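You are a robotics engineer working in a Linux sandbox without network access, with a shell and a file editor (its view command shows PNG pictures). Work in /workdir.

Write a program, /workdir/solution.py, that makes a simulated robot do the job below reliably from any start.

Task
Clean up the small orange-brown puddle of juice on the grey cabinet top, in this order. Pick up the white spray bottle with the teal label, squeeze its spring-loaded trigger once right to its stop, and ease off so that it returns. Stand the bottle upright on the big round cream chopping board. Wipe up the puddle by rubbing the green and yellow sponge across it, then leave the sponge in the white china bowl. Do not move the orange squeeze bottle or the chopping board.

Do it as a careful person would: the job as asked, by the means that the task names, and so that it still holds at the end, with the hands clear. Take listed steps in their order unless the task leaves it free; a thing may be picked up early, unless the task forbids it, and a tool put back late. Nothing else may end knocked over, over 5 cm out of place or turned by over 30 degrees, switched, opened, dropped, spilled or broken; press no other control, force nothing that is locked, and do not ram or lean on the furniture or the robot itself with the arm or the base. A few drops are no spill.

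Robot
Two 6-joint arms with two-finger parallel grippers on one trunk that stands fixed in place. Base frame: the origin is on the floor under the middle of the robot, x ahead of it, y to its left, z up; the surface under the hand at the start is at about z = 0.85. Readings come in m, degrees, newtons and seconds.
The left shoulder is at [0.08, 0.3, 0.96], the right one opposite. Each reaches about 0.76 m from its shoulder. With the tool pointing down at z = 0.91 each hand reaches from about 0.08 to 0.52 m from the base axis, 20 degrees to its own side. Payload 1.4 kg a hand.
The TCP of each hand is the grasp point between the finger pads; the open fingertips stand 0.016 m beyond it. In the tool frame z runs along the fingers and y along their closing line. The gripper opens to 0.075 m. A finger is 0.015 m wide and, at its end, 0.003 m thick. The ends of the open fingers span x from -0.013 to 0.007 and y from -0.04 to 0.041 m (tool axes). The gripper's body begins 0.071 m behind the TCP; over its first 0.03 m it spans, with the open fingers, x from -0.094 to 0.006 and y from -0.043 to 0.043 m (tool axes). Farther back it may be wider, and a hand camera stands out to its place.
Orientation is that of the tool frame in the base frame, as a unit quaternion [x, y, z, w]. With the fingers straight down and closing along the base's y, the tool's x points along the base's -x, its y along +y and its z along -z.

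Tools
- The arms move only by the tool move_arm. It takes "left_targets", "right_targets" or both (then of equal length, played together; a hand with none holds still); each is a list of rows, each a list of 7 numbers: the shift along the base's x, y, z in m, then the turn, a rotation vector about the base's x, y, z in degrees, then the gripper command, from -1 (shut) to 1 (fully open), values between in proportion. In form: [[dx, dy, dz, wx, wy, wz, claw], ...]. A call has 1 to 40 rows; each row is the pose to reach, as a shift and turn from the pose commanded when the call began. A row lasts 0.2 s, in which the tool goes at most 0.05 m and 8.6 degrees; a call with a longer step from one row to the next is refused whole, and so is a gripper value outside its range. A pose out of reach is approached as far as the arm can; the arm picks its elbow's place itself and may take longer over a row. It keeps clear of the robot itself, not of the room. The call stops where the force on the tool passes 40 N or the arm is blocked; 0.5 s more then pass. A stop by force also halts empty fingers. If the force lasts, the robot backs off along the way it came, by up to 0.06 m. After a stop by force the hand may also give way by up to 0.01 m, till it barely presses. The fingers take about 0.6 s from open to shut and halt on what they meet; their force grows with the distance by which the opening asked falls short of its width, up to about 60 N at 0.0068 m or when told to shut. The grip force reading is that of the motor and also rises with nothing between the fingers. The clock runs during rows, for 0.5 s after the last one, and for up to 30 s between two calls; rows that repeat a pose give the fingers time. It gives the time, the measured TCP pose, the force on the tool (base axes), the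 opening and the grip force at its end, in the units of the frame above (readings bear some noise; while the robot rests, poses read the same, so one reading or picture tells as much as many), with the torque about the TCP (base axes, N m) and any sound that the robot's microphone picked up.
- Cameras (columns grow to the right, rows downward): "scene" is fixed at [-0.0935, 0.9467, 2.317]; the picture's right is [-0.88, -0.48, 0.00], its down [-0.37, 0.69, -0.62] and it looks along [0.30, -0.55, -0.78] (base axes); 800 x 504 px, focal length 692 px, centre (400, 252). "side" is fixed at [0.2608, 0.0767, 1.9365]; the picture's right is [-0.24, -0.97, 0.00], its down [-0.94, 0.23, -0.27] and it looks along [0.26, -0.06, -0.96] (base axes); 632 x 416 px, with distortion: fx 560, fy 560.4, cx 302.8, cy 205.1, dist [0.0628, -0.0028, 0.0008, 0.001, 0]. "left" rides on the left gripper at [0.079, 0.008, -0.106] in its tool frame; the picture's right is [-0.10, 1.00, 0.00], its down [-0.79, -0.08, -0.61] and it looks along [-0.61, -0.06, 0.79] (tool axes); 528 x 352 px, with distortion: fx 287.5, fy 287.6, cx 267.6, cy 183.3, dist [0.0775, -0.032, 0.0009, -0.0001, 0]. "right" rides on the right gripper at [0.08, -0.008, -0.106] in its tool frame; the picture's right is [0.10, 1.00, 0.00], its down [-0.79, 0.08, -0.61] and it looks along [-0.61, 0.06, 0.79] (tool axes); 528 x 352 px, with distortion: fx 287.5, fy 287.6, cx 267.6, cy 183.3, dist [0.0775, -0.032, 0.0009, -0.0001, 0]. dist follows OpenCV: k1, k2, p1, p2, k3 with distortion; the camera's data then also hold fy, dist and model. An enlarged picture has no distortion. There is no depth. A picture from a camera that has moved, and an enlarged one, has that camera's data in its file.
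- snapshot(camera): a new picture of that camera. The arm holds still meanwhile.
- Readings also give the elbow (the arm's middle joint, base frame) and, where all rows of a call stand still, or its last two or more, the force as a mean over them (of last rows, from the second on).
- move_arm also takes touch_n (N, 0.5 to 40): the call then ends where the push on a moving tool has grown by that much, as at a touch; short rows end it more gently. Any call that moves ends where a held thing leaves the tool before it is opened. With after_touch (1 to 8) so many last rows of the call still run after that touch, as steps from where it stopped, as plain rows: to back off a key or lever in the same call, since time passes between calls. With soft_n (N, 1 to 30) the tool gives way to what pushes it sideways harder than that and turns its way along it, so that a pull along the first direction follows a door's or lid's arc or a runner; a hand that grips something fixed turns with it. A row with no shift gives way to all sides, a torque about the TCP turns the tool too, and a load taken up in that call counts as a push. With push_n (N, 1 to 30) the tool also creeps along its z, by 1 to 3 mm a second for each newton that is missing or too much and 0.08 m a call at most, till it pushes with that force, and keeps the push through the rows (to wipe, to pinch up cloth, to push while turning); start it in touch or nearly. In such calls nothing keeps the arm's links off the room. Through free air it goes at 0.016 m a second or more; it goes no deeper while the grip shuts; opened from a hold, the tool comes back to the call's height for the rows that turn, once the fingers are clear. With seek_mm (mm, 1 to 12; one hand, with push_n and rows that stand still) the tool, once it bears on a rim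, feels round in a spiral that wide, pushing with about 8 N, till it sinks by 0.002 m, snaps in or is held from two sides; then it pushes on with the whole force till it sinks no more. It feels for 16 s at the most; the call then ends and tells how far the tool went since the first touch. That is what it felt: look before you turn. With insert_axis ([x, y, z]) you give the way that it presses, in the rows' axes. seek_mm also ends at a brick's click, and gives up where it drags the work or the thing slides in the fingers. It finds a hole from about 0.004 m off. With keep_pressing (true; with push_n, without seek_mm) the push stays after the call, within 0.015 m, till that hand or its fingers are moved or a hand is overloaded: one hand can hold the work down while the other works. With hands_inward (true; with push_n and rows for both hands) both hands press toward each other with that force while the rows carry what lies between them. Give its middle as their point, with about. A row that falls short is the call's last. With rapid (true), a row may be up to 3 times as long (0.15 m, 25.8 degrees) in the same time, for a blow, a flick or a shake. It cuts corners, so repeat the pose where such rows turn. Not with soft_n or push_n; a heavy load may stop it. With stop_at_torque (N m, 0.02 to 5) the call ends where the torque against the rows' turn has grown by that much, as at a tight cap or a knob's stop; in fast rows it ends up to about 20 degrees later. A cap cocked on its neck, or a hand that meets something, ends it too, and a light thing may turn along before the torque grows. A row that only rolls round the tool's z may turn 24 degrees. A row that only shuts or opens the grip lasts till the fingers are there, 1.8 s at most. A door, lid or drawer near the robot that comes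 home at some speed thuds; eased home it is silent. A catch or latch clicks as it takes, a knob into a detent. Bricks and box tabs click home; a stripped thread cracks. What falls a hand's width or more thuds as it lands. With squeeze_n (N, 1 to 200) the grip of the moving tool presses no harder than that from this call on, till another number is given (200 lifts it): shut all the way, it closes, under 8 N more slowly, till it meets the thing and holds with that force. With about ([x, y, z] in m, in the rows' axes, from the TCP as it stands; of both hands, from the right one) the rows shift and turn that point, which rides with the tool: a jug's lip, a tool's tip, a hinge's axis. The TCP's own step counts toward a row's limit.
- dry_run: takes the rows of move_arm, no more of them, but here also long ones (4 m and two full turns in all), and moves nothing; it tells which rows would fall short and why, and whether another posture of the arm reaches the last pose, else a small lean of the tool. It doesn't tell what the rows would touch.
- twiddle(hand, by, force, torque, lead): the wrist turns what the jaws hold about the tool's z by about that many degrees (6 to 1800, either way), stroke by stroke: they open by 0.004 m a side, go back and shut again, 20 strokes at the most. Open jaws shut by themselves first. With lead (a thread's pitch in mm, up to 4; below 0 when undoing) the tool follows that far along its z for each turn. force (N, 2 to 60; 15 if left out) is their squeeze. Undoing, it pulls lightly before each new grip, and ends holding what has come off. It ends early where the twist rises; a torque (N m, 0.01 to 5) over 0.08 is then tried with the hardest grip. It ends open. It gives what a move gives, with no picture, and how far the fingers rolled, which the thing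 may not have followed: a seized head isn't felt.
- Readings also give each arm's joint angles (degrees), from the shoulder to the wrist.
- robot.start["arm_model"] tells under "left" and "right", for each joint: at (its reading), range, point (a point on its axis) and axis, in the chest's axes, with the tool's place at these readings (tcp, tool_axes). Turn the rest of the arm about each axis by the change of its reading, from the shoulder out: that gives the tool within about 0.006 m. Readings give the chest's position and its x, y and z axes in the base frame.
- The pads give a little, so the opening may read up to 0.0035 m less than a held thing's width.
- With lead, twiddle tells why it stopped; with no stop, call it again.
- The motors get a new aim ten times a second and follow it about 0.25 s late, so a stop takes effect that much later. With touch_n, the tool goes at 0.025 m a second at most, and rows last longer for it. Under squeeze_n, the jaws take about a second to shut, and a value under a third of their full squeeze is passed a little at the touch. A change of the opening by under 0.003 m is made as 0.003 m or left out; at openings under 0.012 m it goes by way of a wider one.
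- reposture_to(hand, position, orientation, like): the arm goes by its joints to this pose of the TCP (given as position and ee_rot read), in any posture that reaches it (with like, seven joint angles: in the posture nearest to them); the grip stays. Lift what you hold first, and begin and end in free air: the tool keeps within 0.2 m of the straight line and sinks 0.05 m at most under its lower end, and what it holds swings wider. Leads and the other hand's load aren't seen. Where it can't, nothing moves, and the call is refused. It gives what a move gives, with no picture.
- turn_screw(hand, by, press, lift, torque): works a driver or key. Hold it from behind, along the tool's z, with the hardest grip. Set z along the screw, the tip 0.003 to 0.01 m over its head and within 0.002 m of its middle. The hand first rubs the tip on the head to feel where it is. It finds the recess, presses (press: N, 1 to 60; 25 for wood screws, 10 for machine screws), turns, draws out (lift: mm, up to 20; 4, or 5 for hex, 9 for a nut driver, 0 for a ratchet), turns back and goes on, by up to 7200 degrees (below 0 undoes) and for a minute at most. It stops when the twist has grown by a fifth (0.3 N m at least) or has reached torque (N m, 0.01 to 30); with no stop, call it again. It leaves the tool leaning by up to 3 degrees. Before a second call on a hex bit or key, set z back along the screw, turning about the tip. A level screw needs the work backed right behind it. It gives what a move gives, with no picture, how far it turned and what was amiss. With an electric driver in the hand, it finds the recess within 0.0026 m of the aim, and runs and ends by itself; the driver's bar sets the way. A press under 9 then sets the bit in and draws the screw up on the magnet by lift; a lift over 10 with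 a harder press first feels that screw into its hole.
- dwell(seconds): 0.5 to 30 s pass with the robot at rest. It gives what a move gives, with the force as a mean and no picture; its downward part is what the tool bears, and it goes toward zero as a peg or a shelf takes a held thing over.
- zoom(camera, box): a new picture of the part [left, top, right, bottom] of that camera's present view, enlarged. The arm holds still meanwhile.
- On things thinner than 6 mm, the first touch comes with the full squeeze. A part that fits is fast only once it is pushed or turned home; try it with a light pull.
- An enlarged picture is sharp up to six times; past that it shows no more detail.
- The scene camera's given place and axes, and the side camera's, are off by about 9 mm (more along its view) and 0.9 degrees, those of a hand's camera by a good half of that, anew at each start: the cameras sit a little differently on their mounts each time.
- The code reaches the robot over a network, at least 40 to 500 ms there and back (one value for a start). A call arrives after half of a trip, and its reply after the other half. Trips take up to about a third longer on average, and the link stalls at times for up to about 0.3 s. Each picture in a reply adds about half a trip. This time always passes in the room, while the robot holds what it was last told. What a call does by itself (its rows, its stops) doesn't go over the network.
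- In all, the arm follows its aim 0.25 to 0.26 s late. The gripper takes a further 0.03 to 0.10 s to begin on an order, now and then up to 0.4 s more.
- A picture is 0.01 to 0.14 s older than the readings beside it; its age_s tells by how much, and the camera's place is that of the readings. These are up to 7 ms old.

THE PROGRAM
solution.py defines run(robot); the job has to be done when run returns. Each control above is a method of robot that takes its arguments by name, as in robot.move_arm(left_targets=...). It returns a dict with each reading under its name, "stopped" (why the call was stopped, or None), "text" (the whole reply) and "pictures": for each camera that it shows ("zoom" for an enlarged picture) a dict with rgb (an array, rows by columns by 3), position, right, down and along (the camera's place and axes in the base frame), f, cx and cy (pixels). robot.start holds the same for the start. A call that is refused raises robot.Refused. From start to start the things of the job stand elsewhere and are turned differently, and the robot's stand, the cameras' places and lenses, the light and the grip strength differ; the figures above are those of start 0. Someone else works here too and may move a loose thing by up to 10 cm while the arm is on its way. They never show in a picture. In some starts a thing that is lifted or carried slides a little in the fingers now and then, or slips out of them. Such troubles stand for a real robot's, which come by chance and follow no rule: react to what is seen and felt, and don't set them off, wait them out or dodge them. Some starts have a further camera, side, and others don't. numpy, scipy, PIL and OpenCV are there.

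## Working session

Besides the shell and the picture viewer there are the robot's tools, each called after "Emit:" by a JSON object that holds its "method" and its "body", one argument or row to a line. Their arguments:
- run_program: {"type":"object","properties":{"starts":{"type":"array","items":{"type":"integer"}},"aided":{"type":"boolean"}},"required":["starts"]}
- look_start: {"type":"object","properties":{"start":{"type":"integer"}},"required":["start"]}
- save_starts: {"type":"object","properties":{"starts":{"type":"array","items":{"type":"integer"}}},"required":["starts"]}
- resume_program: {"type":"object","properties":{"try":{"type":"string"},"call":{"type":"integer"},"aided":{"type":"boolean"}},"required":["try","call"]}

Start 0 reads:
time_s: 0.0
left_position: [0.3947, 0.2978, 0.8892]
left_ee_rot: [0.005, 1.0, -0.002, -0.004]
left_ft_force: [-0.7, -0.6, 0.0]
left_ft_torque: [0.02, 0.01, -0.01]
left_grip_width: 0.075
left_gripper_force: 0.0
left_joint angles: [0.3, 26.5, 0.0, 92.7, 61.4, 89.8, -0.3]
left_elbow: [0.198, 0.2988, 1.196]
right_position: [0.4973, -0.298, 0.8889]
right_ee_rot: [-0.004, 1.0, 0.003, 0.004]
right_ft_force: [-1.3, 0.2, 0.2]
right_ft_torque: [0.02, -0.04, 0.0]
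right_grip_width: 0.075
right_gripper_force: 0.1
right_joint angles: [0.2, 51.7, 0.0, 50.8, 77.0, 89.7, -0.3]
right_elbow: [0.2871, -0.2991, 1.1241]
chest position: [-0.0, -0.0001, 0.96]
chest axes: [[1.0, 0.0, 0.0], [0.0, 1.0, 0.0], [0.0, 0.0, 1.0]]
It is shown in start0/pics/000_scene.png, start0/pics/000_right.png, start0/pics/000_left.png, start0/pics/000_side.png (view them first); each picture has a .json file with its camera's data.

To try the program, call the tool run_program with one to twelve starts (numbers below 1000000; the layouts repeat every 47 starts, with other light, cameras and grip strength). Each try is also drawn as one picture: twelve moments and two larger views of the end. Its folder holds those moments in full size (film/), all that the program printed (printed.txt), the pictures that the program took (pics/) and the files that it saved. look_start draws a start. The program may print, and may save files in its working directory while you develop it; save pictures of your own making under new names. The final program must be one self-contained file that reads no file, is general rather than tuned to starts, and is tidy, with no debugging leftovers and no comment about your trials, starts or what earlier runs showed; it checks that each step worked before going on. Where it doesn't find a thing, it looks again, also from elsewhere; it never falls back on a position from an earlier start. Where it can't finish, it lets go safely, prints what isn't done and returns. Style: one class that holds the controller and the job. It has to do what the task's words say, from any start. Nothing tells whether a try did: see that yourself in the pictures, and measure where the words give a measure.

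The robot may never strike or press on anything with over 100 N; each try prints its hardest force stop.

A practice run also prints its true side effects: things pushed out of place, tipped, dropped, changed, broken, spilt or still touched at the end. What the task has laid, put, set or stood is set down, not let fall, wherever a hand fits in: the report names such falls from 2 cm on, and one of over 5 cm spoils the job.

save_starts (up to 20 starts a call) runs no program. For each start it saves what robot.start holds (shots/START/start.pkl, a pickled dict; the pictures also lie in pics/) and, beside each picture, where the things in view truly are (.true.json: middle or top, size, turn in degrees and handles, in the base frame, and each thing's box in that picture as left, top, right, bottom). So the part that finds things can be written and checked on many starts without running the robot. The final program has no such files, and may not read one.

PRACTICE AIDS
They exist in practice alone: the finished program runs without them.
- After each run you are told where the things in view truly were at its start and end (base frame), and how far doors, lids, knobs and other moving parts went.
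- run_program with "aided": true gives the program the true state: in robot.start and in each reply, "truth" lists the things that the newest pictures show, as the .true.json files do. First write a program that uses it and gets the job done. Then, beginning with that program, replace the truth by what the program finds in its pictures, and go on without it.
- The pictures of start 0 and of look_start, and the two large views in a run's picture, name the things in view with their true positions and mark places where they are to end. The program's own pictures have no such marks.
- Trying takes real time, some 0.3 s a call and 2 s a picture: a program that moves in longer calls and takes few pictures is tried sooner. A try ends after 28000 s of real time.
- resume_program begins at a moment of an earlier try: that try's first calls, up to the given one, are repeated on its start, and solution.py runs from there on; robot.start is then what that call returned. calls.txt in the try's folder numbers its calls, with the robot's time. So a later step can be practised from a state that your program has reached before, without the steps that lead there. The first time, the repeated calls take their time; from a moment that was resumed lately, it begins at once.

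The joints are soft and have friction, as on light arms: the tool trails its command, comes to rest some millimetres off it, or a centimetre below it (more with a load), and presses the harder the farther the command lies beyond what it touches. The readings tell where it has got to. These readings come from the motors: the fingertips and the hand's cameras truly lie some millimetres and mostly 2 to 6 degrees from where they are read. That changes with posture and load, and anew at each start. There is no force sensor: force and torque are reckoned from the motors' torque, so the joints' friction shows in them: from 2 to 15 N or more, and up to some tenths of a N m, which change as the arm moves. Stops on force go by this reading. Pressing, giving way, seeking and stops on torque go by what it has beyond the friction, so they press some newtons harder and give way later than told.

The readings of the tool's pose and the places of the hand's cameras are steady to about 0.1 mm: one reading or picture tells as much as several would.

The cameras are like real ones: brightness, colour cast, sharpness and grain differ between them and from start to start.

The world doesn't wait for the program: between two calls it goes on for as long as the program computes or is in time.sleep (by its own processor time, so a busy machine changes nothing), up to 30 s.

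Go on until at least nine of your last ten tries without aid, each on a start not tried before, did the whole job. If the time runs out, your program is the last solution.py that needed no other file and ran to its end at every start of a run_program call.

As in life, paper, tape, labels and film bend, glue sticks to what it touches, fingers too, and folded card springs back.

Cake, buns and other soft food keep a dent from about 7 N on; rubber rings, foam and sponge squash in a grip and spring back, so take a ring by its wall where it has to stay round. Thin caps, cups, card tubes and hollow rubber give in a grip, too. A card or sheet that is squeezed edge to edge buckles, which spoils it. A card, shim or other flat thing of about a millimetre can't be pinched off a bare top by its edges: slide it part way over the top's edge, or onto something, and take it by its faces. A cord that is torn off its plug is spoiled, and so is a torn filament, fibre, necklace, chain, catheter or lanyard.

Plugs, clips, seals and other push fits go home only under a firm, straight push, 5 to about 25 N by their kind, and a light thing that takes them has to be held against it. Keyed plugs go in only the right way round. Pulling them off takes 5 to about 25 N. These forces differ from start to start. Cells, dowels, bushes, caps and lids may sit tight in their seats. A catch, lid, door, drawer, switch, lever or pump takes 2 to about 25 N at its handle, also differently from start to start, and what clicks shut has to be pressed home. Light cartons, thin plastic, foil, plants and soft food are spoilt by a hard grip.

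```bash
cd /workdir; ls -laR . | head -50; cat start0/pics/*.json; nproc; free -g; python3 -V
```

```text
.:
total 16
drwxr-xr-x  4 agent agent 4096 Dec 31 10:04 .
drwxr-xr-x 22 root  root  4096 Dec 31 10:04 ..
drwxr-xr-x  2 agent agent 4096 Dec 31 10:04 pics
drwxr-xr-x  3 agent agent 4096 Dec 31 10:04 start0

./pics:
total 8
drwxr-xr-x 2 agent agent 4096 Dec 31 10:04 .
drwxr-xr-x 4 agent agent 4096 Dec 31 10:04 ..

./start0:
total 12
drwxr-xr-x 3 agent agent 4096 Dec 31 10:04 .
drwxr-xr-x 4 agent agent 4096 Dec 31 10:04 ..
drwxr-xr-x 2 agent agent 4096 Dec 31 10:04 pics

./start0/pics:
total 1588
drwxr-xr-x 2 agent agent   4096 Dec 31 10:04 .
drwxr-xr-x 3 agent agent   4096 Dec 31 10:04 ..
-rw-r--r-- 1 agent agent    278 Jan  1  1970 000_left.json
-rw-r--r-- 1 agent agent 244491 Jan  1  1970 000_left.png
-rw-r--r-- 1 agent agent    275 Jan  1  1970 000_right.json
-rw-r--r-- 1 agent agent 242790 Jan  1  1970 000_right.png
-rw-r--r-- 1 agent agent    197 Jan  1  1970 000_scene.json
-rw-r--r-- 1 agent agent 668254 Jan  1  1970 000_scene.png
-rw-r--r-- 1 agent agent    275 Jan  1  1970 000_side.json
-rw-r--r-- 1 agent agent 437173 Jan  1  1970 000_side.png
{"position": [0.3164, 0.3066, 0.9966], "right": [0.1072, 0.9942, -0.0043], "down": [0.7928, -0.0828, 0.6038], "along": [0.6001, -0.0681, -0.7971], "f": 287.5, "cx": 267.6, "cy": 183.3, "fy": 287.6, "dist": [0.0775, -0.032, 0.0009, -0.0001, 0], "model": "radial", "age_s": 0.117}{"position": [0.417, -0.3073, 0.9955], "right": [-0.1049, 0.9945, 0.0052], "down": [0.7818, 0.0792, 0.6185], "along": [0.6147, 0.069, -0.7858], "f": 287.5, "cx": 267.6, "cy": 183.3, "fy": 287.6, "dist": [0.0775, -0.032, 0.0009, -0.0001, 0], "model": "radial", "age_s": 0.098}{"position": [-0.0935, 0.9467, 2.317], "right": [-0.8776, -0.4795, 0.0], "down":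 [-0.3748, 0.686, -0.6236], "along": [0.299, -0.5472, -0.7818], "f": 692.4, "cx": 400.0, "cy": 252.0, "age_s": 0.112}{"position": [0.2608, 0.0767, 1.9365], "right": [-0.237, -0.9715, 0.0], "down": [-0.9364, 0.2284, -0.2665], "along": [0.2589, -0.0632, -0.9638], "f": 560.0, "cx": 302.8, "cy": 205.1, "fy": 560.4, "dist": [0.0628, -0.0028, 0.0008, 0.001, 0], "model": "radial", "age_s": 0.107}2
               total        used        free      shared  buff/cache   available
Mem:               3           0           3           0           0           3
Swap:              0           0           0
Python 3.13.15
```

View /workdir/start0/pics/000_scene.png

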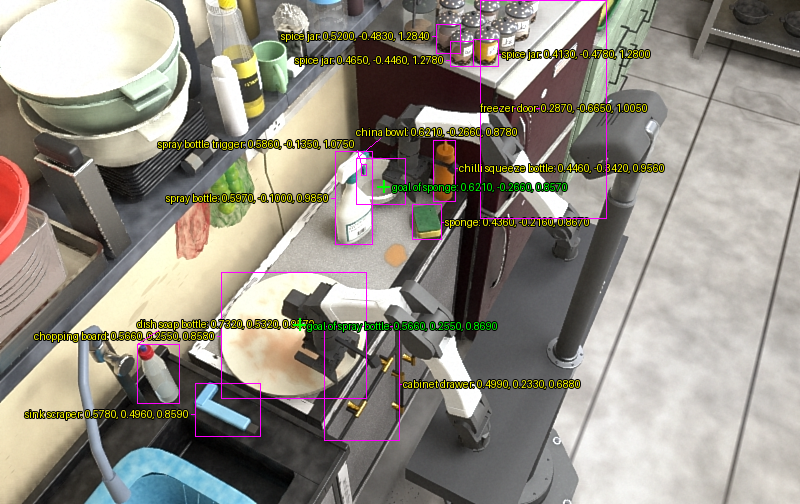

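View /workdir/start0/pics/000_side.png

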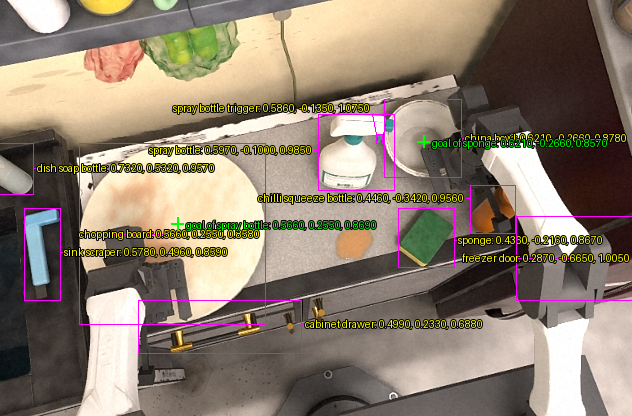

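View /workdir/start0/pics/000_left.png

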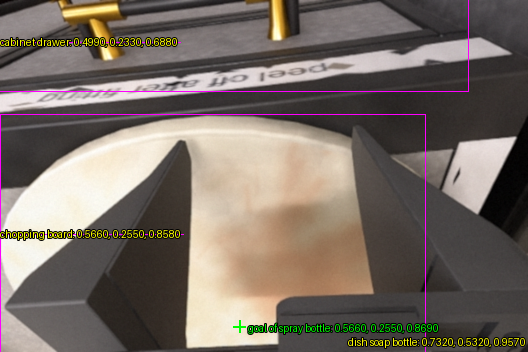

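View /workdir/start0/pics/000_right.png

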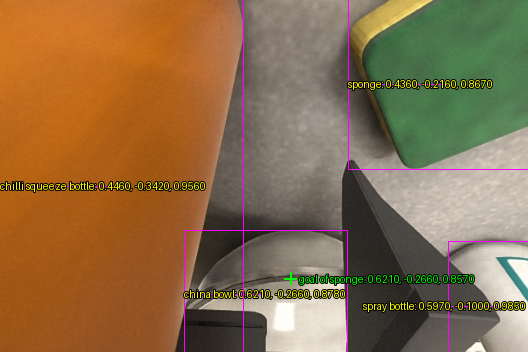

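Emit:
{"method": "save_starts", "body": {
  "starts": [0,1,2,3,4,5,6,7,8,9,10,11,12,13,14,15,16,17,18,19]
}}

```text
shots/0: start.pkl, pics/000_scene.true.json, pics/000_right.true.json, pics/000_left.true.json, pics/000_side.true.json
shots/1: start.pkl, pics/000_scene.true.json, pics/000_right.true.json, pics/000_left.true.json, pics/000_side.true.json
shots/2: start.pkl, pics/000_scene.true.json, pics/000_right.true.json, pics/000_left.true.json, pics/000_side.true.json
shots/3: start.pkl, pics/000_scene.true.json, pics/000_right.true.json, pics/000_left.true.json, pics/000_side.true.json
shots/4: start.pkl, pics/000_scene.true.json, pics/000_right.true.json, pics/000_left.true.json, pics/000_side.true.json
shots/5: start.pkl, pics/000_scene.true.json, pics/000_right.true.json, pics/000_left.true.json, pics/000_side.true.json
shots/6: start.pkl, pics/000_scene.true.json, pics/000_right.true.json, pics/000_left.true.json, pics/000_side.true.json
shots/7: start.pkl, pics/000_scene.true.json, pics/000_right.true.json, pics/000_left.true.json, pics/000_side.true.json
shots/8: start.pkl, pics/000_scene.true.json, pics/000_right.true.json, pics/000_left.true.json, pics/000_side.true.json
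shots/9: start.pkl, pics/000_scene.true.json, pics/000_right.true.json, pics/000_left.true.json, pics/000_side.true.json
shots/10: start.pkl, pics/000_scene.true.json, pics/000_right.true.json, pics/000_left.true.json, pics/000_side.true.json
shots/11: start.pkl, pics/000_scene.true.json, pics/000_right.true.json, pics/000_left.true.json, pics/000_side.true.json
shots/12: start.pkl, pics/000_scene.true.json, pics/000_right.true.json, pics/000_left.true.json, pics/000_side.true.json
shots/13: start.pkl, pics/000_scene.true.json, pics/000_right.true.json, pics/000_left.true.json, pics/000_side.true.json
shots/14: start.pkl, pics/000_scene.true.json, pics/000_right.true.json, pics/000_left.true.json, pics/000_side.true.json
shots/15: start.pkl, pics/000_scene.true.json, pics/000_right.true.json, pics/000_left.true.json, pics/000_side.true.json
shots/16: start.pkl, pics/000_scene.true.json, pics/000_right.true.json, pics/000_left.true.json, pics/000_side.true.json
shots/17: start.pkl, pics/000_scene.true.json, pics/000_right.true.json, pics/000_left.true.json, pics/000_side.true.json
shots/18: start.pkl, pics/000_scene.true.json, pics/000_right.true.json, pics/000_left.true.json, pics/000_side.true.json
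shots/19: start.pkl, pics/000_scene.true.json, pics/000_right.true.json, pics/000_left.true.json, pics/000_side.true.json
```

```bash
cd /workdir; ls shots/0 shots/0/pics; cat shots/0/pics/000_scene.true.json; echo; cat shots/0/pics/000_side.true.json; python3 -c "
import pickle
d=pickle.load(open('shots/0/start.pkl','rb'))
for k,v in d.items():
    if k=='pictures':
        for c,p in v.items(): print(c,{a:(b if a!='rgb' else b.shape) for a,b in p.items()})
    else: print(k,repr(v))
"; pip list 2>/dev/null
```

```text
shots/0:
pics
start.pkl

shots/0/pics:
000_left.json
000_left.png
000_left.true.json
000_right.json
000_right.png
000_right.true.json
000_scene.json
000_scene.png
000_scene.true.json
000_side.json
000_side.png
000_side.true.json
{"time_s": 0.0, "things": [{"name": "spray bottle", "centre": [0.597, -0.1, 0.985], "size": [0.111, 0.058, 0.27], "yaw": 72.0, "tilt": 0, "foot_top_z": [0.85, 1.12], "box": [335, 151, 372, 244]}, {"name": "spray bottle trigger", "centre": [0.586, -0.135, 1.075], "handles": [[0.584, -0.142, 1.07]], "moves": "turns", "axis": [0.95, -0.31, 0.0], "pivot": [0.587, -0.131, 1.098], "now": -0.0, "shut_open": [0.0, 20.0], "box": [361, 164, 366, 175]}, {"name": "chopping board", "centre": [0.566, 0.255, 0.858], "size": [0.356, 0.356, 0.016], "yaw": 94.0, "tilt": 0, "foot_top_z": [0.85, 0.866], "box": [221, 272, 366, 398]}, {"name": "sponge", "centre": [0.436, -0.216, 0.867], "corners": [[0.487, -0.233, 0.879], [0.432, -0.162, 0.879], [0.385, -0.199, 0.854], [0.44, -0.27, 0.879]], "top_z": 0.883, "box": [412, 204, 441, 239]}, {"name": "china bowl", "centre": [0.621, -0.266, 0.878], "size": [0.155, 0.148, 0.056], "yaw": 85.0, "tilt": 0, "foot_top_z": [0.85, 0.906], "box": [356, 158, 405, 204]}, {"name": "chilli squeeze bottle", "centre": [0.446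, -0.342, 0.956], "size": [0.054, 0.054, 0.211], "yaw": 25.0, "tilt": 1, "foot_top_z": [0.85, 1.061], "box": [433, 140, 455, 201]}, {"name": "cabinet drawer", "centre": [0.499, 0.233, 0.688], "handles": [[0.356, 0.233, 0.72]], "moves": "slides", "axis": [-1.0, 0.0, 0.0], "now": 0.0, "shut_open": [0.0, 0.26], "box": [324, 326, 399, 440]}, {"name": "sink scraper", "centre": [0.578, 0.496, 0.859], "size": [0.064, 0.165, 0.018], "yaw": -88.0, "tilt": 0, "foot_top_z": [0.85, 0.868], "box": [195, 383, 260, 436]}, {"name": "dish soap bottle", "centre": [0.732, 0.532, 0.957], "size": [0.046, 0.046, 0.215], "yaw": -40.0, "tilt": 0, "foot_top_z": [0.85, 1.065], "box": [137, 344, 179, 403]}, {"name": "spice jar", "centre": [0.465, -0.446, 1.278], "size": [0.052, 0.052, 0.066], "yaw": -115.0, "tilt": 0, "foot_top_z": [1.245, 1.311], "box": [450, 41, 473, 66]}, {"name": "spice jar", "centre": [0.52, -0.483, 1.284], "size": [0.058, 0.058, 0.078], "yaw": -110.0, "tilt": 0, "foot_top_z": [1.245, 1.323], "box": [436, 24, 460, 53]}, {"name": "freezer door", "centre": [0.287, -0.665, 1.005], "handles": [[0.256, -0.449, 0.962]], "moves": "turns", "axis": [0.0, 0.0, 1.0], "pivot": [0.242, -0.928, 0.0], "now": 0.0, "shut_open": [0.0, 110.0], "box": [480, 0, 606, 218]}, {"name": "spice jar", "centre": [0.413, -0.478, 1.28], "size": [0.058, 0.058, 0.07], "yaw": -118.0, "tilt": 0, "foot_top_z": [1.245, 1.315], "box": [473, 39, 498, 66]}]}
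{"time_s": 0.0, "things": [{"name": "spray bottle", "centre": [0.597, -0.1, 0.985], "size": [0.111, 0.058, 0.27], "yaw": 72.0, "tilt": 0, "foot_top_z": [0.85, 1.12], "box": [318, 114, 394, 190]}, {"name": "spray bottle trigger", "centre": [0.586, -0.135, 1.075], "handles": [[0.584, -0.142, 1.07]], "moves": "turns", "axis": [0.95, -0.31, 0.0], "pivot": [0.587, -0.131, 1.098], "now": -0.0, "shut_open": [0.0, 20.0], "box": [376, 134, 382, 143]}, {"name": "chopping board", "centre": [0.566, 0.255, 0.858], "size": [0.356, 0.356, 0.016], "yaw": 94.0, "tilt": 0, "foot_top_z": [0.85, 0.866], "box": [79, 143, 265, 324]}, {"name": "sponge", "centre": [0.436, -0.216, 0.867], "corners": [[0.487, -0.233, 0.879], [0.432, -0.162, 0.879], [0.385, -0.199, 0.854], [0.44, -0.27, 0.879]], "top_z": 0.883, "box": [398, 208, 454, 267]}, {"name": "china bowl", "centre": [0.621, -0.266, 0.878], "size": [0.155, 0.148, 0.056], "yaw": 85.0, "tilt": 0, "foot_top_z": [0.85, 0.906], "box": [384, 99, 461, 177]}, {"name": "chilli squeeze bottle", "centre": [0.446, -0.342, 0.956], "size": [0.054, 0.054, 0.211], "yaw": 25.0, "tilt": 1, "foot_top_z": [0.85, 1.061], "box": [470, 185, 515, 233]}, {"name": "cabinet drawer", "centre": [0.499, 0.233, 0.688], "handles": [[0.356, 0.233, 0.72]], "moves": "slides", "axis": [-1.0, 0.0, 0.0], "now": 0.0, "shut_open": [0.0, 0.26], "box": [138, 300, 301, 353]}, {"name": "sink scraper", "centre": [0.578, 0.496, 0.859], "size": [0.064, 0.165, 0.018], "yaw": -88.0, "tilt": 0, "foot_top_z": [0.85, 0.868], "box": [24, 208, 60, 300]}, {"name": "dish soap bottle", "centre": [0.732, 0.532, 0.957], "size": [0.046, 0.046, 0.215], "yaw": -40.0, "tilt": 0, "foot_top_z": [0.85, 1.065], "box": [-26, 143, 33, 194]}, {"name": "spice jar", "centre": [0.465, -0.446, 1.278], "size": [0.052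, 0.052, 0.066], "yaw": -115.0, "tilt": 0, "foot_top_z": [1.245, 1.311]}, {"name": "spice jar", "centre": [0.52, -0.483, 1.284], "size": [0.058, 0.058, 0.078], "yaw": -110.0, "tilt": 0, "foot_top_z": [1.245, 1.323]}, {"name": "freezer door", "centre": [0.287, -0.665, 1.005], "handles": [[0.256, -0.449, 0.962]], "moves": "turns", "axis": [0.0, 0.0, 1.0], "pivot": [0.242, -0.928, 0.0], "now": 0.0, "shut_open": [0.0, 110.0], "box": [516, 216, 633, 300]}, {"name": "spice jar", "centre": [0.413, -0.478, 1.28], "size": [0.058, 0.058, 0.07], "yaw": -118.0, "tilt": 0, "foot_top_z": [1.245, 1.315]}]}stopped None
text 'time_s: 0.0\nleft_position: [0.3947, 0.2978, 0.8892]\nleft_ee_rot: [0.005, 1.0, -0.002, -0.004]\nleft_ft_force: [-0.7, -0.6, 0.0]\nleft_ft_torque: [0.02, 0.01, -0.01]\nleft_grip_width: 0.075\nleft_gripper_force: 0.0\nleft_joint angles: [0.3, 26.5, 0.0, 92.7, 61.4, 89.8, -0.3]\nleft_elbow: [0.198, 0.2988, 1.196]\nright_position: [0.4973, -0.298, 0.8889]\nright_ee_rot: [-0.004, 1.0, 0.003, 0.004]\nright_ft_force: [-1.3, 0.2, 0.2]\nright_ft_torque: [0.02, -0.04, 0.0]\nright_grip_width: 0.075\nright_gripper_force: 0.1\nright_joint angles: [0.2, 51.7, 0.0, 50.8, 77.0, 89.7, -0.3]\nright_elbow: [0.2871, -0.2991, 1.1241]\nchest position: [-0.0, -0.0001, 0.96]\nchest axes: [[1.0, 0.0, 0.0], [0.0, 1.0, 0.0], [0.0, 0.0, 1.0]]'
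time_s 0.0
left_position [0.3947, 0.2978, 0.8892]
left_ee_rot [0.005, 1.0, -0.002, -0.004]
left_ft_force [-0.7, -0.6, 0.0]
left_ft_torque [0.02, 0.01, -0.01]
left_grip_width 0.075
left_gripper_force 0.0
left_joint angles [0.3, 26.5, 0.0, 92.7, 61.4, 89.8, -0.3]
left_elbow [0.198, 0.2988, 1.196]
right_position [0.4973, -0.298, 0.8889]
right_ee_rot [-0.004, 1.0, 0.003, 0.004]
right_ft_force [-1.3, 0.2, 0.2]
right_ft_torque [0.02, -0.04, 0.0]
right_grip_width 0.075
right_gripper_force 0.1
right_joint angles [0.2, 51.7, 0.0, 50.8, 77.0, 89.7, -0.3]
right_elbow [0.2871, -0.2991, 1.1241]
chest position [-0.0, -0.0001, 0.96]
chest axes [[1.0, 0.0, 0.0], [0.0, 1.0, 0.0], [0.0, 0.0, 1.0]]
scene {'position': array([-0.0935,  0.9467,  2.317 ]), 'right': array([-0.8776, -0.4795,  0.    ]), 'down': array([-0.3748,  0.686 , -0.6236]), 'along': array([ 0.299 , -0.5472, -0.7818]), 'f': 692.4, 'cx': 400.0, 'cy': 252.0, 'age_s': 0.112, 'rgb': (504, 800, 3)}
right {'position': array([ 0.417 , -0.3073,  0.9955]), 'right': array([-0.1049,  0.9945,  0.0052]), 'down': array([0.7818, 0.0792, 0.6185]), 'along': array([ 0.6147,  0.069 , -0.7858]), 'f': 287.5, 'cx': 267.6, 'cy': 183.3, 'fy': 287.6, 'dist': array([ 0.0775, -0.032 ,  0.0009, -0.0001,  0.    ]), 'model': 'radial', 'age_s': 0.098, 'rgb': (352, 528, 3)}
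left {'position': array([0.3164, 0.3066, 0.9966]), 'right': array([ 0.1072,  0.9942, -0.0043]), 'down': array([ 0.7928, -0.0828,  0.6038]), 'along': array([ 0.6001, -0.0681, -0.7971]), 'f': 287.5, 'cx': 267.6, 'cy': 183.3, 'fy': 287.6, 'dist': array([ 0.0775, -0.032 ,  0.0009, -0.0001,  0.    ]), 'model': 'radial', 'age_s': 0.117, 'rgb': (352, 528, 3)}
side {'position': array([0.2608, 0.0767, 1.9365]), 'right': array([-0.237 , -0.9715,  0.    ]), 'down': array([-0.9364,  0.2284, -0.2665]), 'along': array([ 0.2589, -0.0632, -0.9638]), 'f': 560.0, 'cx': 302.8, 'cy': 205.1, 'fy': 560.4, 'dist': array([ 0.0628, -0.0028,  0.0008,  0.001 ,  0.    ]), 'model': 'radial', 'age_s': 0.107, 'rgb': (416, 632, 3)}
arm_model {'left': {'at': [0.29, 26.48, 0.0, 92.71, 61.36, 89.78, -0.27], 'range': [[-148.0, 173.0], [-88.0, 118.0], [0.0, 0.0], [2.0, 175.0], [-88.0, 88.0], [2.0, 178.0], [-118.0, 118.0]], 'point': [[0.06, 0.3, -0.0409], [0.08, 0.2999, 0.0], [0.08, 0.2999, 0.0], [0.1977, 0.2993, 0.2363], [0.4409, 0.298, 0.1692], [0.4796, 0.2978, 0.0948], [0.4398, 0.2979, 0.0599]], 'axis': [[0.0, 0.0, -1.0], [0.0051, 1.0, 0.0], [0.0, 0.0, 0.0], [0.0051, 1.0, 0.0], [0.0051, 1.0, 0.0], [0.9999, -0.0051, -0.0096], [0.0096, 0.0037, 0.9999]], 'slides': [False, False, False, False, False, False, False], 'tcp': [0.3946, 0.2979, -0.0707], 'tool_axes': [[-0.9999, 0.0098, 0.0096], [0.0098, 0.9999, -0.0038], [-0.0096, -0.0037, -0.9999]]}, 'right': {'at': [0.16, 51.66, 0.0, 50.78, 77.04, 89.67, -0.26], 'range': [[-148.0, 173.0], [-88.0, 118.0], [0.0, 0.0], [2.0, 175.0], [-88.0, 88.0], [2.0, 178.0], [-118.0, 118.0]], 'point': [[0.06, -0.3, -0.0409], [0.08, -0.2999, 0.0], [0.08, -0.2999, 0.0], [0.2871, -0.2993, 0.1638], [0.5392, -0.2986, 0.1696], [0.5794, -0.2985, 0.0959], [0.5402, -0.2984, 0.0603]], 'axis':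 [[0.0, 0.0, 1.0], [-0.0029, 1.0, 0.0], [0.0, 0.0, 0.0], [-0.0029, 1.0, 0.0], [-0.0029, 1.0, 0.0], [-1.0, -0.0029, -0.009], [0.009, 0.0057, -0.9999]], 'slides': [False, False, False, False, False, False, False], 'tcp': [0.4974, -0.298, -0.0711], 'tool_axes': [[-0.9999, -0.0074, -0.009], [-0.0074, 1.0, 0.0056], [0.009, 0.0057, -0.9999]]}}
```

Emit:
{"method": "save_starts", "body": {
  "starts": [20,21,22,23,24,25,26,27,28,29]
}}

```text
shots/20: start.pkl, pics/000_scene.true.json, pics/000_right.true.json, pics/000_left.true.json, pics/000_side.true.json
shots/21: start.pkl, pics/000_scene.true.json, pics/000_right.true.json, pics/000_left.true.json, pics/000_side.true.json
shots/22: start.pkl, pics/000_scene.true.json, pics/000_right.true.json, pics/000_left.true.json, pics/000_side.true.json
shots/23: start.pkl, pics/000_scene.true.json, pics/000_right.true.json, pics/000_left.true.json, pics/000_side.true.json
shots/24: start.pkl, pics/000_scene.true.json, pics/000_right.true.json, pics/000_left.true.json, pics/000_side.true.json
shots/25: start.pkl, pics/000_scene.true.json, pics/000_right.true.json, pics/000_left.true.json, pics/000_side.true.json
shots/26: start.pkl, pics/000_scene.true.json, pics/000_right.true.json, pics/000_left.true.json, pics/000_side.true.json
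shots/27: start.pkl, pics/000_scene.true.json, pics/000_right.true.json, pics/000_left.true.json, pics/000_side.true.json
shots/28: start.pkl, pics/000_scene.true.json, pics/000_right.true.json, pics/000_left.true.json, pics/000_side.true.json
shots/29: start.pkl, pics/000_scene.true.json, pics/000_right.true.json, pics/000_left.true.json, pics/000_side.true.json
```

```bash
cd /workdir; cat > summ.py <<'E'
import pickle,json,glob,sys,numpy as np
for s in sorted(int(x.split('/')[-1]) for x in glob.glob('shots/*')):
    d=pickle.load(open(f'shots/{s}/start.pkl','rb'))
    th={}
    for f in glob.glob(f'shots/{s}/pics/*.true.json'):
        for t in json.load(open(f))['things']: th[t['name']]=t
    g=lambda n:(th[n]['centre'] if n in th else None)
    print(s,list(d['pictures']),'L',d['left_position'],'R',d['right_position'],'cam',d['pictures']['scene']['position'], d['pictures'].get('side',{}).get('position'))
    print('    spray',g('spray bottle'),th['spray bottle']['size'],th['spray bottle']['yaw'],'trig',g('spray bottle trigger'),'board',g('chopping board'),th['chopping board']['size'][0],'sp',g('sponge'),'bowl',g('china bowl'),'chilli',g('chilli squeeze bottle'), 'drawer',g('cabinet drawer'))
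E
python3 summ.py
```

```text
0 ['scene', 'right', 'left', 'side'] L [0.3947, 0.2978, 0.8892] R [0.4973, -0.298, 0.8889] cam [-0.0935  0.9467  2.317 ] [0.2608 0.0767 1.9365]
    spray [0.597, -0.1, 0.985] [0.111, 0.058, 0.27] 72.0 trig [0.586, -0.135, 1.075] board [0.566, 0.255, 0.858] 0.356 sp [0.436, -0.216, 0.867] bowl [0.621, -0.266, 0.878] chilli [0.446, -0.342, 0.956] drawer [0.499, 0.233, 0.688]
1 ['scene', 'right', 'left', 'side'] L [0.3953, 0.3029, 0.8866] R [0.398, -0.2968, 0.8846] cam [0.5005 0.7314 1.4829] [0.5196 0.1649 1.9347]
    spray [0.698, -0.126, 0.985] [0.111, 0.058, 0.27] -163.0 trig [0.734, -0.116, 1.075] board [0.62, 0.137, 0.858] 0.356 sp [0.555, -0.243, 0.866] bowl [0.71, -0.367, 0.878] chilli [0.561, -0.388, 0.955] drawer [0.599, 0.183, 0.688]
2 ['scene', 'right', 'left', 'side'] L [0.3997, 0.2998, 0.8866] R [0.3058, -0.3002, 0.8842] cam [0.313  0.502  1.7284] [0.1496 0.1123 2.2328]
    spray [0.575, -0.127, 0.985] [0.111, 0.058, 0.27] -90.0 trig [0.575, -0.091, 1.075] board [0.535, 0.135, 0.858] 0.356 sp [0.486, -0.267, 0.866] bowl [0.693, -0.295, 0.878] chilli [0.482, -0.384, 0.955] drawer [0.499, 0.183, 0.688]
3 ['scene', 'right', 'left', 'side'] L [0.398, 0.3029, 0.886] R [0.3969, -0.2978, 0.8852] cam [0.3371 0.7294 1.5555] [ 0.2526 -0.0056  1.9627]
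    spray [0.645, -0.122, 0.985] [0.111, 0.058, 0.27] -80.0 trig [0.639, -0.085, 1.075] board [0.587, 0.152, 0.858] 0.356 sp [0.499, -0.299, 0.866] bowl [0.725, -0.355, 0.878] chilli [0.489, -0.403, 0.956] drawer [0.549, 0.183, 0.688]
4 ['scene', 'right', 'left', 'side'] L [0.3986, 0.2974, 0.8854] R [0.3966, -0.301, 0.8843] cam [0.1012 0.6503 1.5877] [0.4333 0.3077 1.9567]
    spray [0.699, -0.043, 0.985] [0.111, 0.058, 0.27] 11.0 trig [0.663, -0.05, 1.075] board [0.618, 0.254, 0.858] 0.356 sp [0.562, -0.223, 0.866] bowl [0.747, -0.312, 0.878] chilli [0.577, -0.322, 0.955] drawer [0.599, 0.233, 0.688]
5 ['scene', 'right', 'left', 'side'] L [0.3972, 0.2966, 0.8853] R [0.3034, -0.3003, 0.8851] cam [0.2303 0.7008 1.5152] [0.5269 0.2124 1.9449]
    spray [0.686, -0.057, 0.985] [0.111, 0.058, 0.27] -153.0 trig [0.719, -0.041, 1.075] board [0.669, 0.189, 0.858] 0.356 sp [0.552, -0.219, 0.866] bowl [0.748, -0.325, 0.878] chilli [0.521, -0.358, 0.956] drawer [0.599, 0.233, 0.688]
6 ['scene', 'right', 'left', 'side'] L [0.3941, 0.3027, 0.8892] R [0.306, -0.2999, 0.8841] cam [0.3859 0.5544 1.7577] [ 0.5401 -0.5323  1.7578]
    spray [0.684, -0.083, 0.985] [0.111, 0.058, 0.27] -174.0 trig [0.721, -0.079, 1.075] board [0.654, 0.226, 0.858] 0.356 sp [0.535, -0.241, 0.867] bowl [0.717, -0.24, 0.878] chilli [0.531, -0.347, 0.956] drawer [0.599, 0.233, 0.688]
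7 ['scene', 'right', 'left', 'side'] L [0.3927, 0.3028, 0.8928] R [0.3981, -0.301, 0.8846] cam [0.3693 0.5511 1.7266] [0.4083 0.2086 2.2826]
    spray [0.697, -0.142, 0.985] [0.111, 0.058, 0.27] -1.0 trig [0.66, -0.141, 1.075] board [0.686, 0.157, 0.858] 0.356 sp [0.542, -0.277, 0.867] bowl [0.713, -0.328, 0.878] chilli [0.568, -0.395, 0.955] drawer [0.599, 0.183, 0.688]
8 ['scene', 'right', 'left', 'side'] L [0.3967, 0.3005, 0.8855] R [0.3074, -0.3028, 0.8847] cam [0.399  0.653  1.5663] [ 0.2272 -0.1307  1.8616]
    spray [0.639, -0.115, 0.985] [0.111, 0.058, 0.27] 38.0 trig [0.61, -0.137, 1.075] board [0.67, 0.142, 0.858] 0.356 sp [0.511, -0.269, 0.866] bowl [0.678, -0.314, 0.878] chilli [0.461, -0.377, 0.956] drawer [0.549, 0.183, 0.688]
9 ['scene', 'right', 'left', 'side'] L [0.3958, 0.3027, 0.8881] R [0.3062, -0.3002, 0.8842] cam [0.129  1.1241 2.2411] [0.5584 0.2898 1.9366]
    spray [0.635, -0.061, 0.985] [0.111, 0.058, 0.27] -179.0 trig [0.671, -0.06, 1.075] board [0.64, 0.224, 0.858] 0.356 sp [0.517, -0.194, 0.866] bowl [0.688, -0.262, 0.878] chilli [0.495, -0.287, 0.956] drawer [0.549, 0.233, 0.688]
10 ['scene', 'right', 'left', 'side'] L [0.3959, 0.3011, 0.8869] R [0.3877, -0.2224, 0.8847] cam [0.2165 0.9405 1.8943] [ 0.6203 -0.5351  1.7439]
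    spray [0.689, -0.007, 0.985] [0.111, 0.058, 0.27] -175.0 trig [0.726, -0.004, 1.075] board [0.724, 0.287, 0.858] 0.356 sp [0.535, -0.128, 0.867] bowl [0.707, -0.256, 0.878] chilli [0.524, -0.269, 0.956] drawer [0.599, 0.283, 0.688]
11 ['scene', 'right', 'left', 'side'] L [0.2427, 0.3135, 0.8765] R [0.3999, -0.2986, 0.8871] cam [0.3155 0.6266 1.6505] [0.3862 0.3946 2.2183]
    spray [0.601, -0.107, 0.985] [0.111, 0.058, 0.27] 178.0 trig [0.638, -0.108, 1.075] board [0.586, 0.195, 0.858] 0.356 sp [0.47, -0.235, 0.866] bowl [0.605, -0.23, 0.878] chilli [0.54, -0.355, 0.955] drawer [0.499, 0.233, 0.688]
12 ['scene', 'right', 'left', 'side'] L [0.3959, 0.2987, 0.8855] R [0.306, -0.3008, 0.8841] cam [0.2664 0.6947 1.6686] [0.4971 0.2031 1.9879]
    spray [0.655, -0.08, 0.985] [0.111, 0.058, 0.27] 11.0 trig [0.619, -0.088, 1.075] board [0.593, 0.223, 0.858] 0.356 sp [0.53, -0.238, 0.866] bowl [0.73, -0.282, 0.878] chilli [0.467, -0.359, 0.956] drawer [0.549, 0.233, 0.688]
13 ['scene', 'right', 'left', 'side'] L [0.3966, 0.3002, 0.8849] R [0.3068, -0.3022, 0.8844] cam [0.4591 0.6744 1.6869] [0.3968 1.2175 2.2002]
    spray [0.656, -0.072, 0.985] [0.111, 0.058, 0.27] -168.0 trig [0.692, -0.065, 1.075] board [0.636, 0.211, 0.858] 0.356 sp [0.481, -0.195, 0.867] bowl [0.673, -0.32, 0.878] chilli [0.477, -0.347, 0.956] drawer [0.549, 0.233, 0.688]
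14 ['scene', 'right', 'left', 'side'] L [0.3984, 0.302, 0.8877] R [0.3896, -0.2216, 0.8859] cam [0.1375 0.6096 1.6903] [0.4784 0.4643 2.2754]
    spray [0.695, -0.046, 0.985] [0.111, 0.058, 0.27] -168.0 trig [0.731, -0.038, 1.075] board [0.636, 0.255, 0.858] 0.356 sp [0.532, -0.175, 0.867] bowl [0.738, -0.22, 0.878] chilli [0.532, -0.257, 0.956] drawer [0.599, 0.283, 0.688]
15 ['scene', 'right', 'left', 'side'] L [0.3987, 0.2968, 0.8847] R [0.3056, -0.3022, 0.8841] cam [0.3141 0.5873 1.7147] [ 0.469  -0.0053  1.9606]
    spray [0.648, -0.087, 0.985] [0.111, 0.058, 0.27] 32.0 trig [0.617, -0.107, 1.075] board [0.643, 0.213, 0.858] 0.356 sp [0.561, -0.192, 0.866] bowl [0.712, -0.302, 0.878] chilli [0.504, -0.28, 0.955] drawer [0.549, 0.233, 0.688]
16 ['scene', 'right', 'left', 'side'] L [0.3961, 0.2978, 0.8867] R [0.3989, -0.2991, 0.8846] cam [0.489  0.6298 1.7257] [ 0.3094 -0.1787  1.9729]
    spray [0.611, -0.118, 0.985] [0.111, 0.058, 0.27] 157.0 trig [0.645, -0.132, 1.075] board [0.588, 0.166, 0.858] 0.356 sp [0.465, -0.286, 0.866] bowl [0.694, -0.361, 0.878] chilli [0.502, -0.406, 0.955] drawer [0.499, 0.183, 0.688]
17 ['scene', 'right', 'left', 'side'] L [0.3966, 0.3028, 0.8861] R [0.3988, -0.2993, 0.8849] cam [0.5858 0.6428 1.687 ] [0.4061 0.0404 1.9621]
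    spray [0.649, -0.125, 0.985] [0.111, 0.058, 0.27] -63.0 trig [0.632, -0.092, 1.075] board [0.677, 0.193, 0.858] 0.356 sp [0.507, -0.254, 0.866] bowl [0.684, -0.355, 0.878] chilli [0.485, -0.407, 0.956] drawer [0.549, 0.183, 0.688]
18 ['scene', 'right', 'left', 'side'] L [0.3962, 0.3033, 0.8856] R [0.3065, -0.3002, 0.8844] cam [0.1989 0.5755 1.6753] [0.3632 0.2161 2.2867]
    spray [0.69, -0.091, 0.985] [0.111, 0.058, 0.27] 45.0 trig [0.664, -0.116, 1.075] board [0.701, 0.207, 0.858] 0.356 sp [0.565, -0.21, 0.866] bowl [0.699, -0.253, 0.878] chilli [0.522, -0.31, 0.956] drawer [0.599, 0.233, 0.688]
19 ['scene', 'right', 'left', 'side'] L [0.3976, 0.3003, 0.8851] R [0.308, -0.3, 0.8841] cam [ 0.1705 -0.4098  1.7852] [0.4797 0.1995 2.2951]
    spray [0.697, -0.077, 0.985] [0.111, 0.058, 0.27] 129.0 trig [0.72, -0.105, 1.075] board [0.635, 0.185, 0.858] 0.356 sp [0.529, -0.207, 0.867] bowl [0.713, -0.32, 0.878] chilli [0.52, -0.304, 0.956] drawer [0.599, 0.233, 0.688]
20 ['scene', 'right', 'left', 'side'] L [0.3994, 0.2969, 0.8853] R [0.3065, -0.2982, 0.8847] cam [0.4341 0.629  1.7603] [ 0.1838 -0.04    1.9099]
    spray [0.63, -0.1, 0.985] [0.111, 0.058, 0.27] -52.0 trig [0.608, -0.071, 1.075] board [0.646, 0.224, 0.858] 0.356 sp [0.49, -0.245, 0.867] bowl [0.704, -0.312, 0.878] chilli [0.465, -0.354, 0.956] drawer [0.549, 0.233, 0.688]
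21 ['scene', 'right', 'left', 'side'] L [0.3984, 0.3012, 0.885] R [0.307, -0.3022, 0.8844] cam [0.3288 1.0123 1.8319] [0.3643 0.161  1.9575]
    spray [0.641, -0.092, 0.985] [0.111, 0.058, 0.27] 3.0 trig [0.604, -0.094, 1.075] board [0.654, 0.232, 0.858] 0.356 sp [0.502, -0.209, 0.866] bowl [0.684, -0.308, 0.878] chilli [0.527, -0.345, 0.955] drawer [0.549, 0.233, 0.688]
22 ['scene', 'right', 'left', 'side'] L [0.3972, 0.3029, 0.8871] R [0.3037, -0.2998, 0.885] cam [0.4725 0.7917 1.5423] [0.3753 0.1638 1.9485]
    spray [0.625, -0.077, 0.985] [0.111, 0.058, 0.27] -90.0 trig [0.625, -0.041, 1.075] board [0.661, 0.203, 0.858] 0.356 sp [0.491, -0.232, 0.867] bowl [0.685, -0.294, 0.878] chilli [0.474, -0.347, 0.956] drawer [0.549, 0.233, 0.688]
23 ['scene', 'right', 'left', 'side'] L [0.3057, 0.2988, 0.8851] R [0.3061, -0.2999, 0.8844] cam [0.1598 0.7361 1.9869] [ 0.1795 -0.421   2.2041]
    spray [0.575, -0.127, 0.985] [0.111, 0.058, 0.27] -90.0 trig [0.575, -0.091, 1.075] board [0.546, 0.174, 0.858] 0.356 sp [0.423, -0.333, 0.867] bowl [0.605, -0.28, 0.878] chilli [0.552, -0.404, 0.955] drawer [0.499, 0.183, 0.688]
24 ['scene', 'right', 'left', 'side'] L [0.3936, 0.2972, 0.8882] R [0.3965, -0.2999, 0.8845] cam [0.5278 0.724  1.5798] [ 0.4041 -0.5441  1.7956]
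    spray [0.64, -0.141, 0.985] [0.111, 0.058, 0.27] 149.0 trig [0.671, -0.16, 1.075] board [0.596, 0.16, 0.858] 0.356 sp [0.56, -0.265, 0.866] bowl [0.746, -0.311, 0.878] chilli [0.54, -0.391, 0.955] drawer [0.549, 0.183, 0.688]
25 ['scene', 'right', 'left', 'side'] L [0.3987, 0.2976, 0.8853] R [0.2986, -0.2441, 0.884] cam [0.0696 0.903  1.8905] [ 0.2684 -0.0108  1.924 ]
    spray [0.647, -0.064, 0.985] [0.111, 0.058, 0.27] 89.0 trig [0.646, -0.101, 1.075] board [0.602, 0.278, 0.858] 0.356 sp [0.478, -0.21, 0.867] bowl [0.65, -0.223, 0.878] chilli [0.463, -0.303, 0.956] drawer [0.549, 0.283, 0.688]
26 ['scene', 'right', 'left', 'side'] L [0.3984, 0.2978, 0.8912] R [0.3073, -0.2981, 0.8846] cam [0.2473 0.7136 1.645 ] [ 0.167  -0.0302  1.9377]
    spray [0.632, -0.057, 0.985] [0.111, 0.058, 0.27] -134.0 trig [0.657, -0.031, 1.075] board [0.643, 0.228, 0.858] 0.356 sp [0.479, -0.198, 0.867] bowl [0.722, -0.281, 0.878] chilli [0.492, -0.315, 0.956] drawer [0.549, 0.233, 0.688]
27 ['scene', 'right', 'left', 'side'] L [0.3986, 0.2996, 0.8859] R [0.3058, -0.2977, 0.8844] cam [0.1539 0.7425 2.0482] [ 0.4072 -0.3651  2.2484]
    spray [0.654, 0.031, 0.985] [0.111, 0.058, 0.27] -3.0 trig [0.617, 0.033, 1.075] board [0.62, 0.255, 0.858] 0.356 sp [0.509, -0.195, 0.866] bowl [0.684, -0.248, 0.878] chilli [0.517, -0.309, 0.955] drawer [0.549, 0.233, 0.688]
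28 ['scene', 'right', 'left', 'side'] L [0.398, 0.3029, 0.8852] R [0.3069, -0.3025, 0.8844] cam [0.3249 0.7    1.5432] [ 0.2689 -0.1532  1.8897]
    spray [0.647, -0.082, 0.985] [0.111, 0.058, 0.27] -26.0 trig [0.614, -0.066, 1.075] board [0.606, 0.193, 0.858] 0.356 sp [0.521, -0.247, 0.866] bowl [0.7, -0.25, 0.878] chilli [0.48, -0.36, 0.956] drawer [0.549, 0.233, 0.688]
29 ['scene', 'right', 'left', 'side'] L [0.3993, 0.2995, 0.8859] R [0.3938, -0.2979, 0.8847] cam [0.2599 0.552  1.7271] [ 0.2744 -0.0634  1.9496]
    spray [0.639, -0.121, 0.985] [0.111, 0.058, 0.27] 70.0 trig [0.627, -0.156, 1.075] board [0.566, 0.187, 0.858] 0.356 sp [0.492, -0.274, 0.867] bowl [0.735, -0.329, 0.878] chilli [0.53, -0.405, 0.955] drawer [0.549, 0.183, 0.688]
```

```bash
cd /workdir; mkdir -p v; cat > mont.py <<'E'
import sys
from PIL import Image, ImageDraw
def mont(files,out,cols=3,w=660):
    ims=[Image.open(f).convert('RGB') for f in files]
    h=max(int(i.height*w/i.width) for i in ims)
    M=Image.new('RGB',(cols*w,h*((len(ims)+cols-1)//cols)))
    for k,(f,i) in enumerate(zip(files,ims)):
        i=i.resize((w,int(i.height*w/i.width)),Image.LANCZOS); ImageDraw.Draw(i).text((3,3),f[-40:],fill=(255,0,0))
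        M.paste(i,((k%cols)*w,(k//cols)*h))
    M.save(out)
if __name__=='__main__':
    mont(sys.argv[4:],sys.argv[1],int(sys.argv[2]),int(sys.argv[3]))
E
python3 mont.py v/a.png 3 660 $(for i in 1 2 3 4 5 6 9 10 19; do echo shots/$i/pics/000_scene.png; done); python3 mont.py v/b.png 3 632 $(for i in 1 2 3 4 5 6 9 10 13; do echo shots/$i/pics/000_side.png; done)
```

```text
(no output)
```

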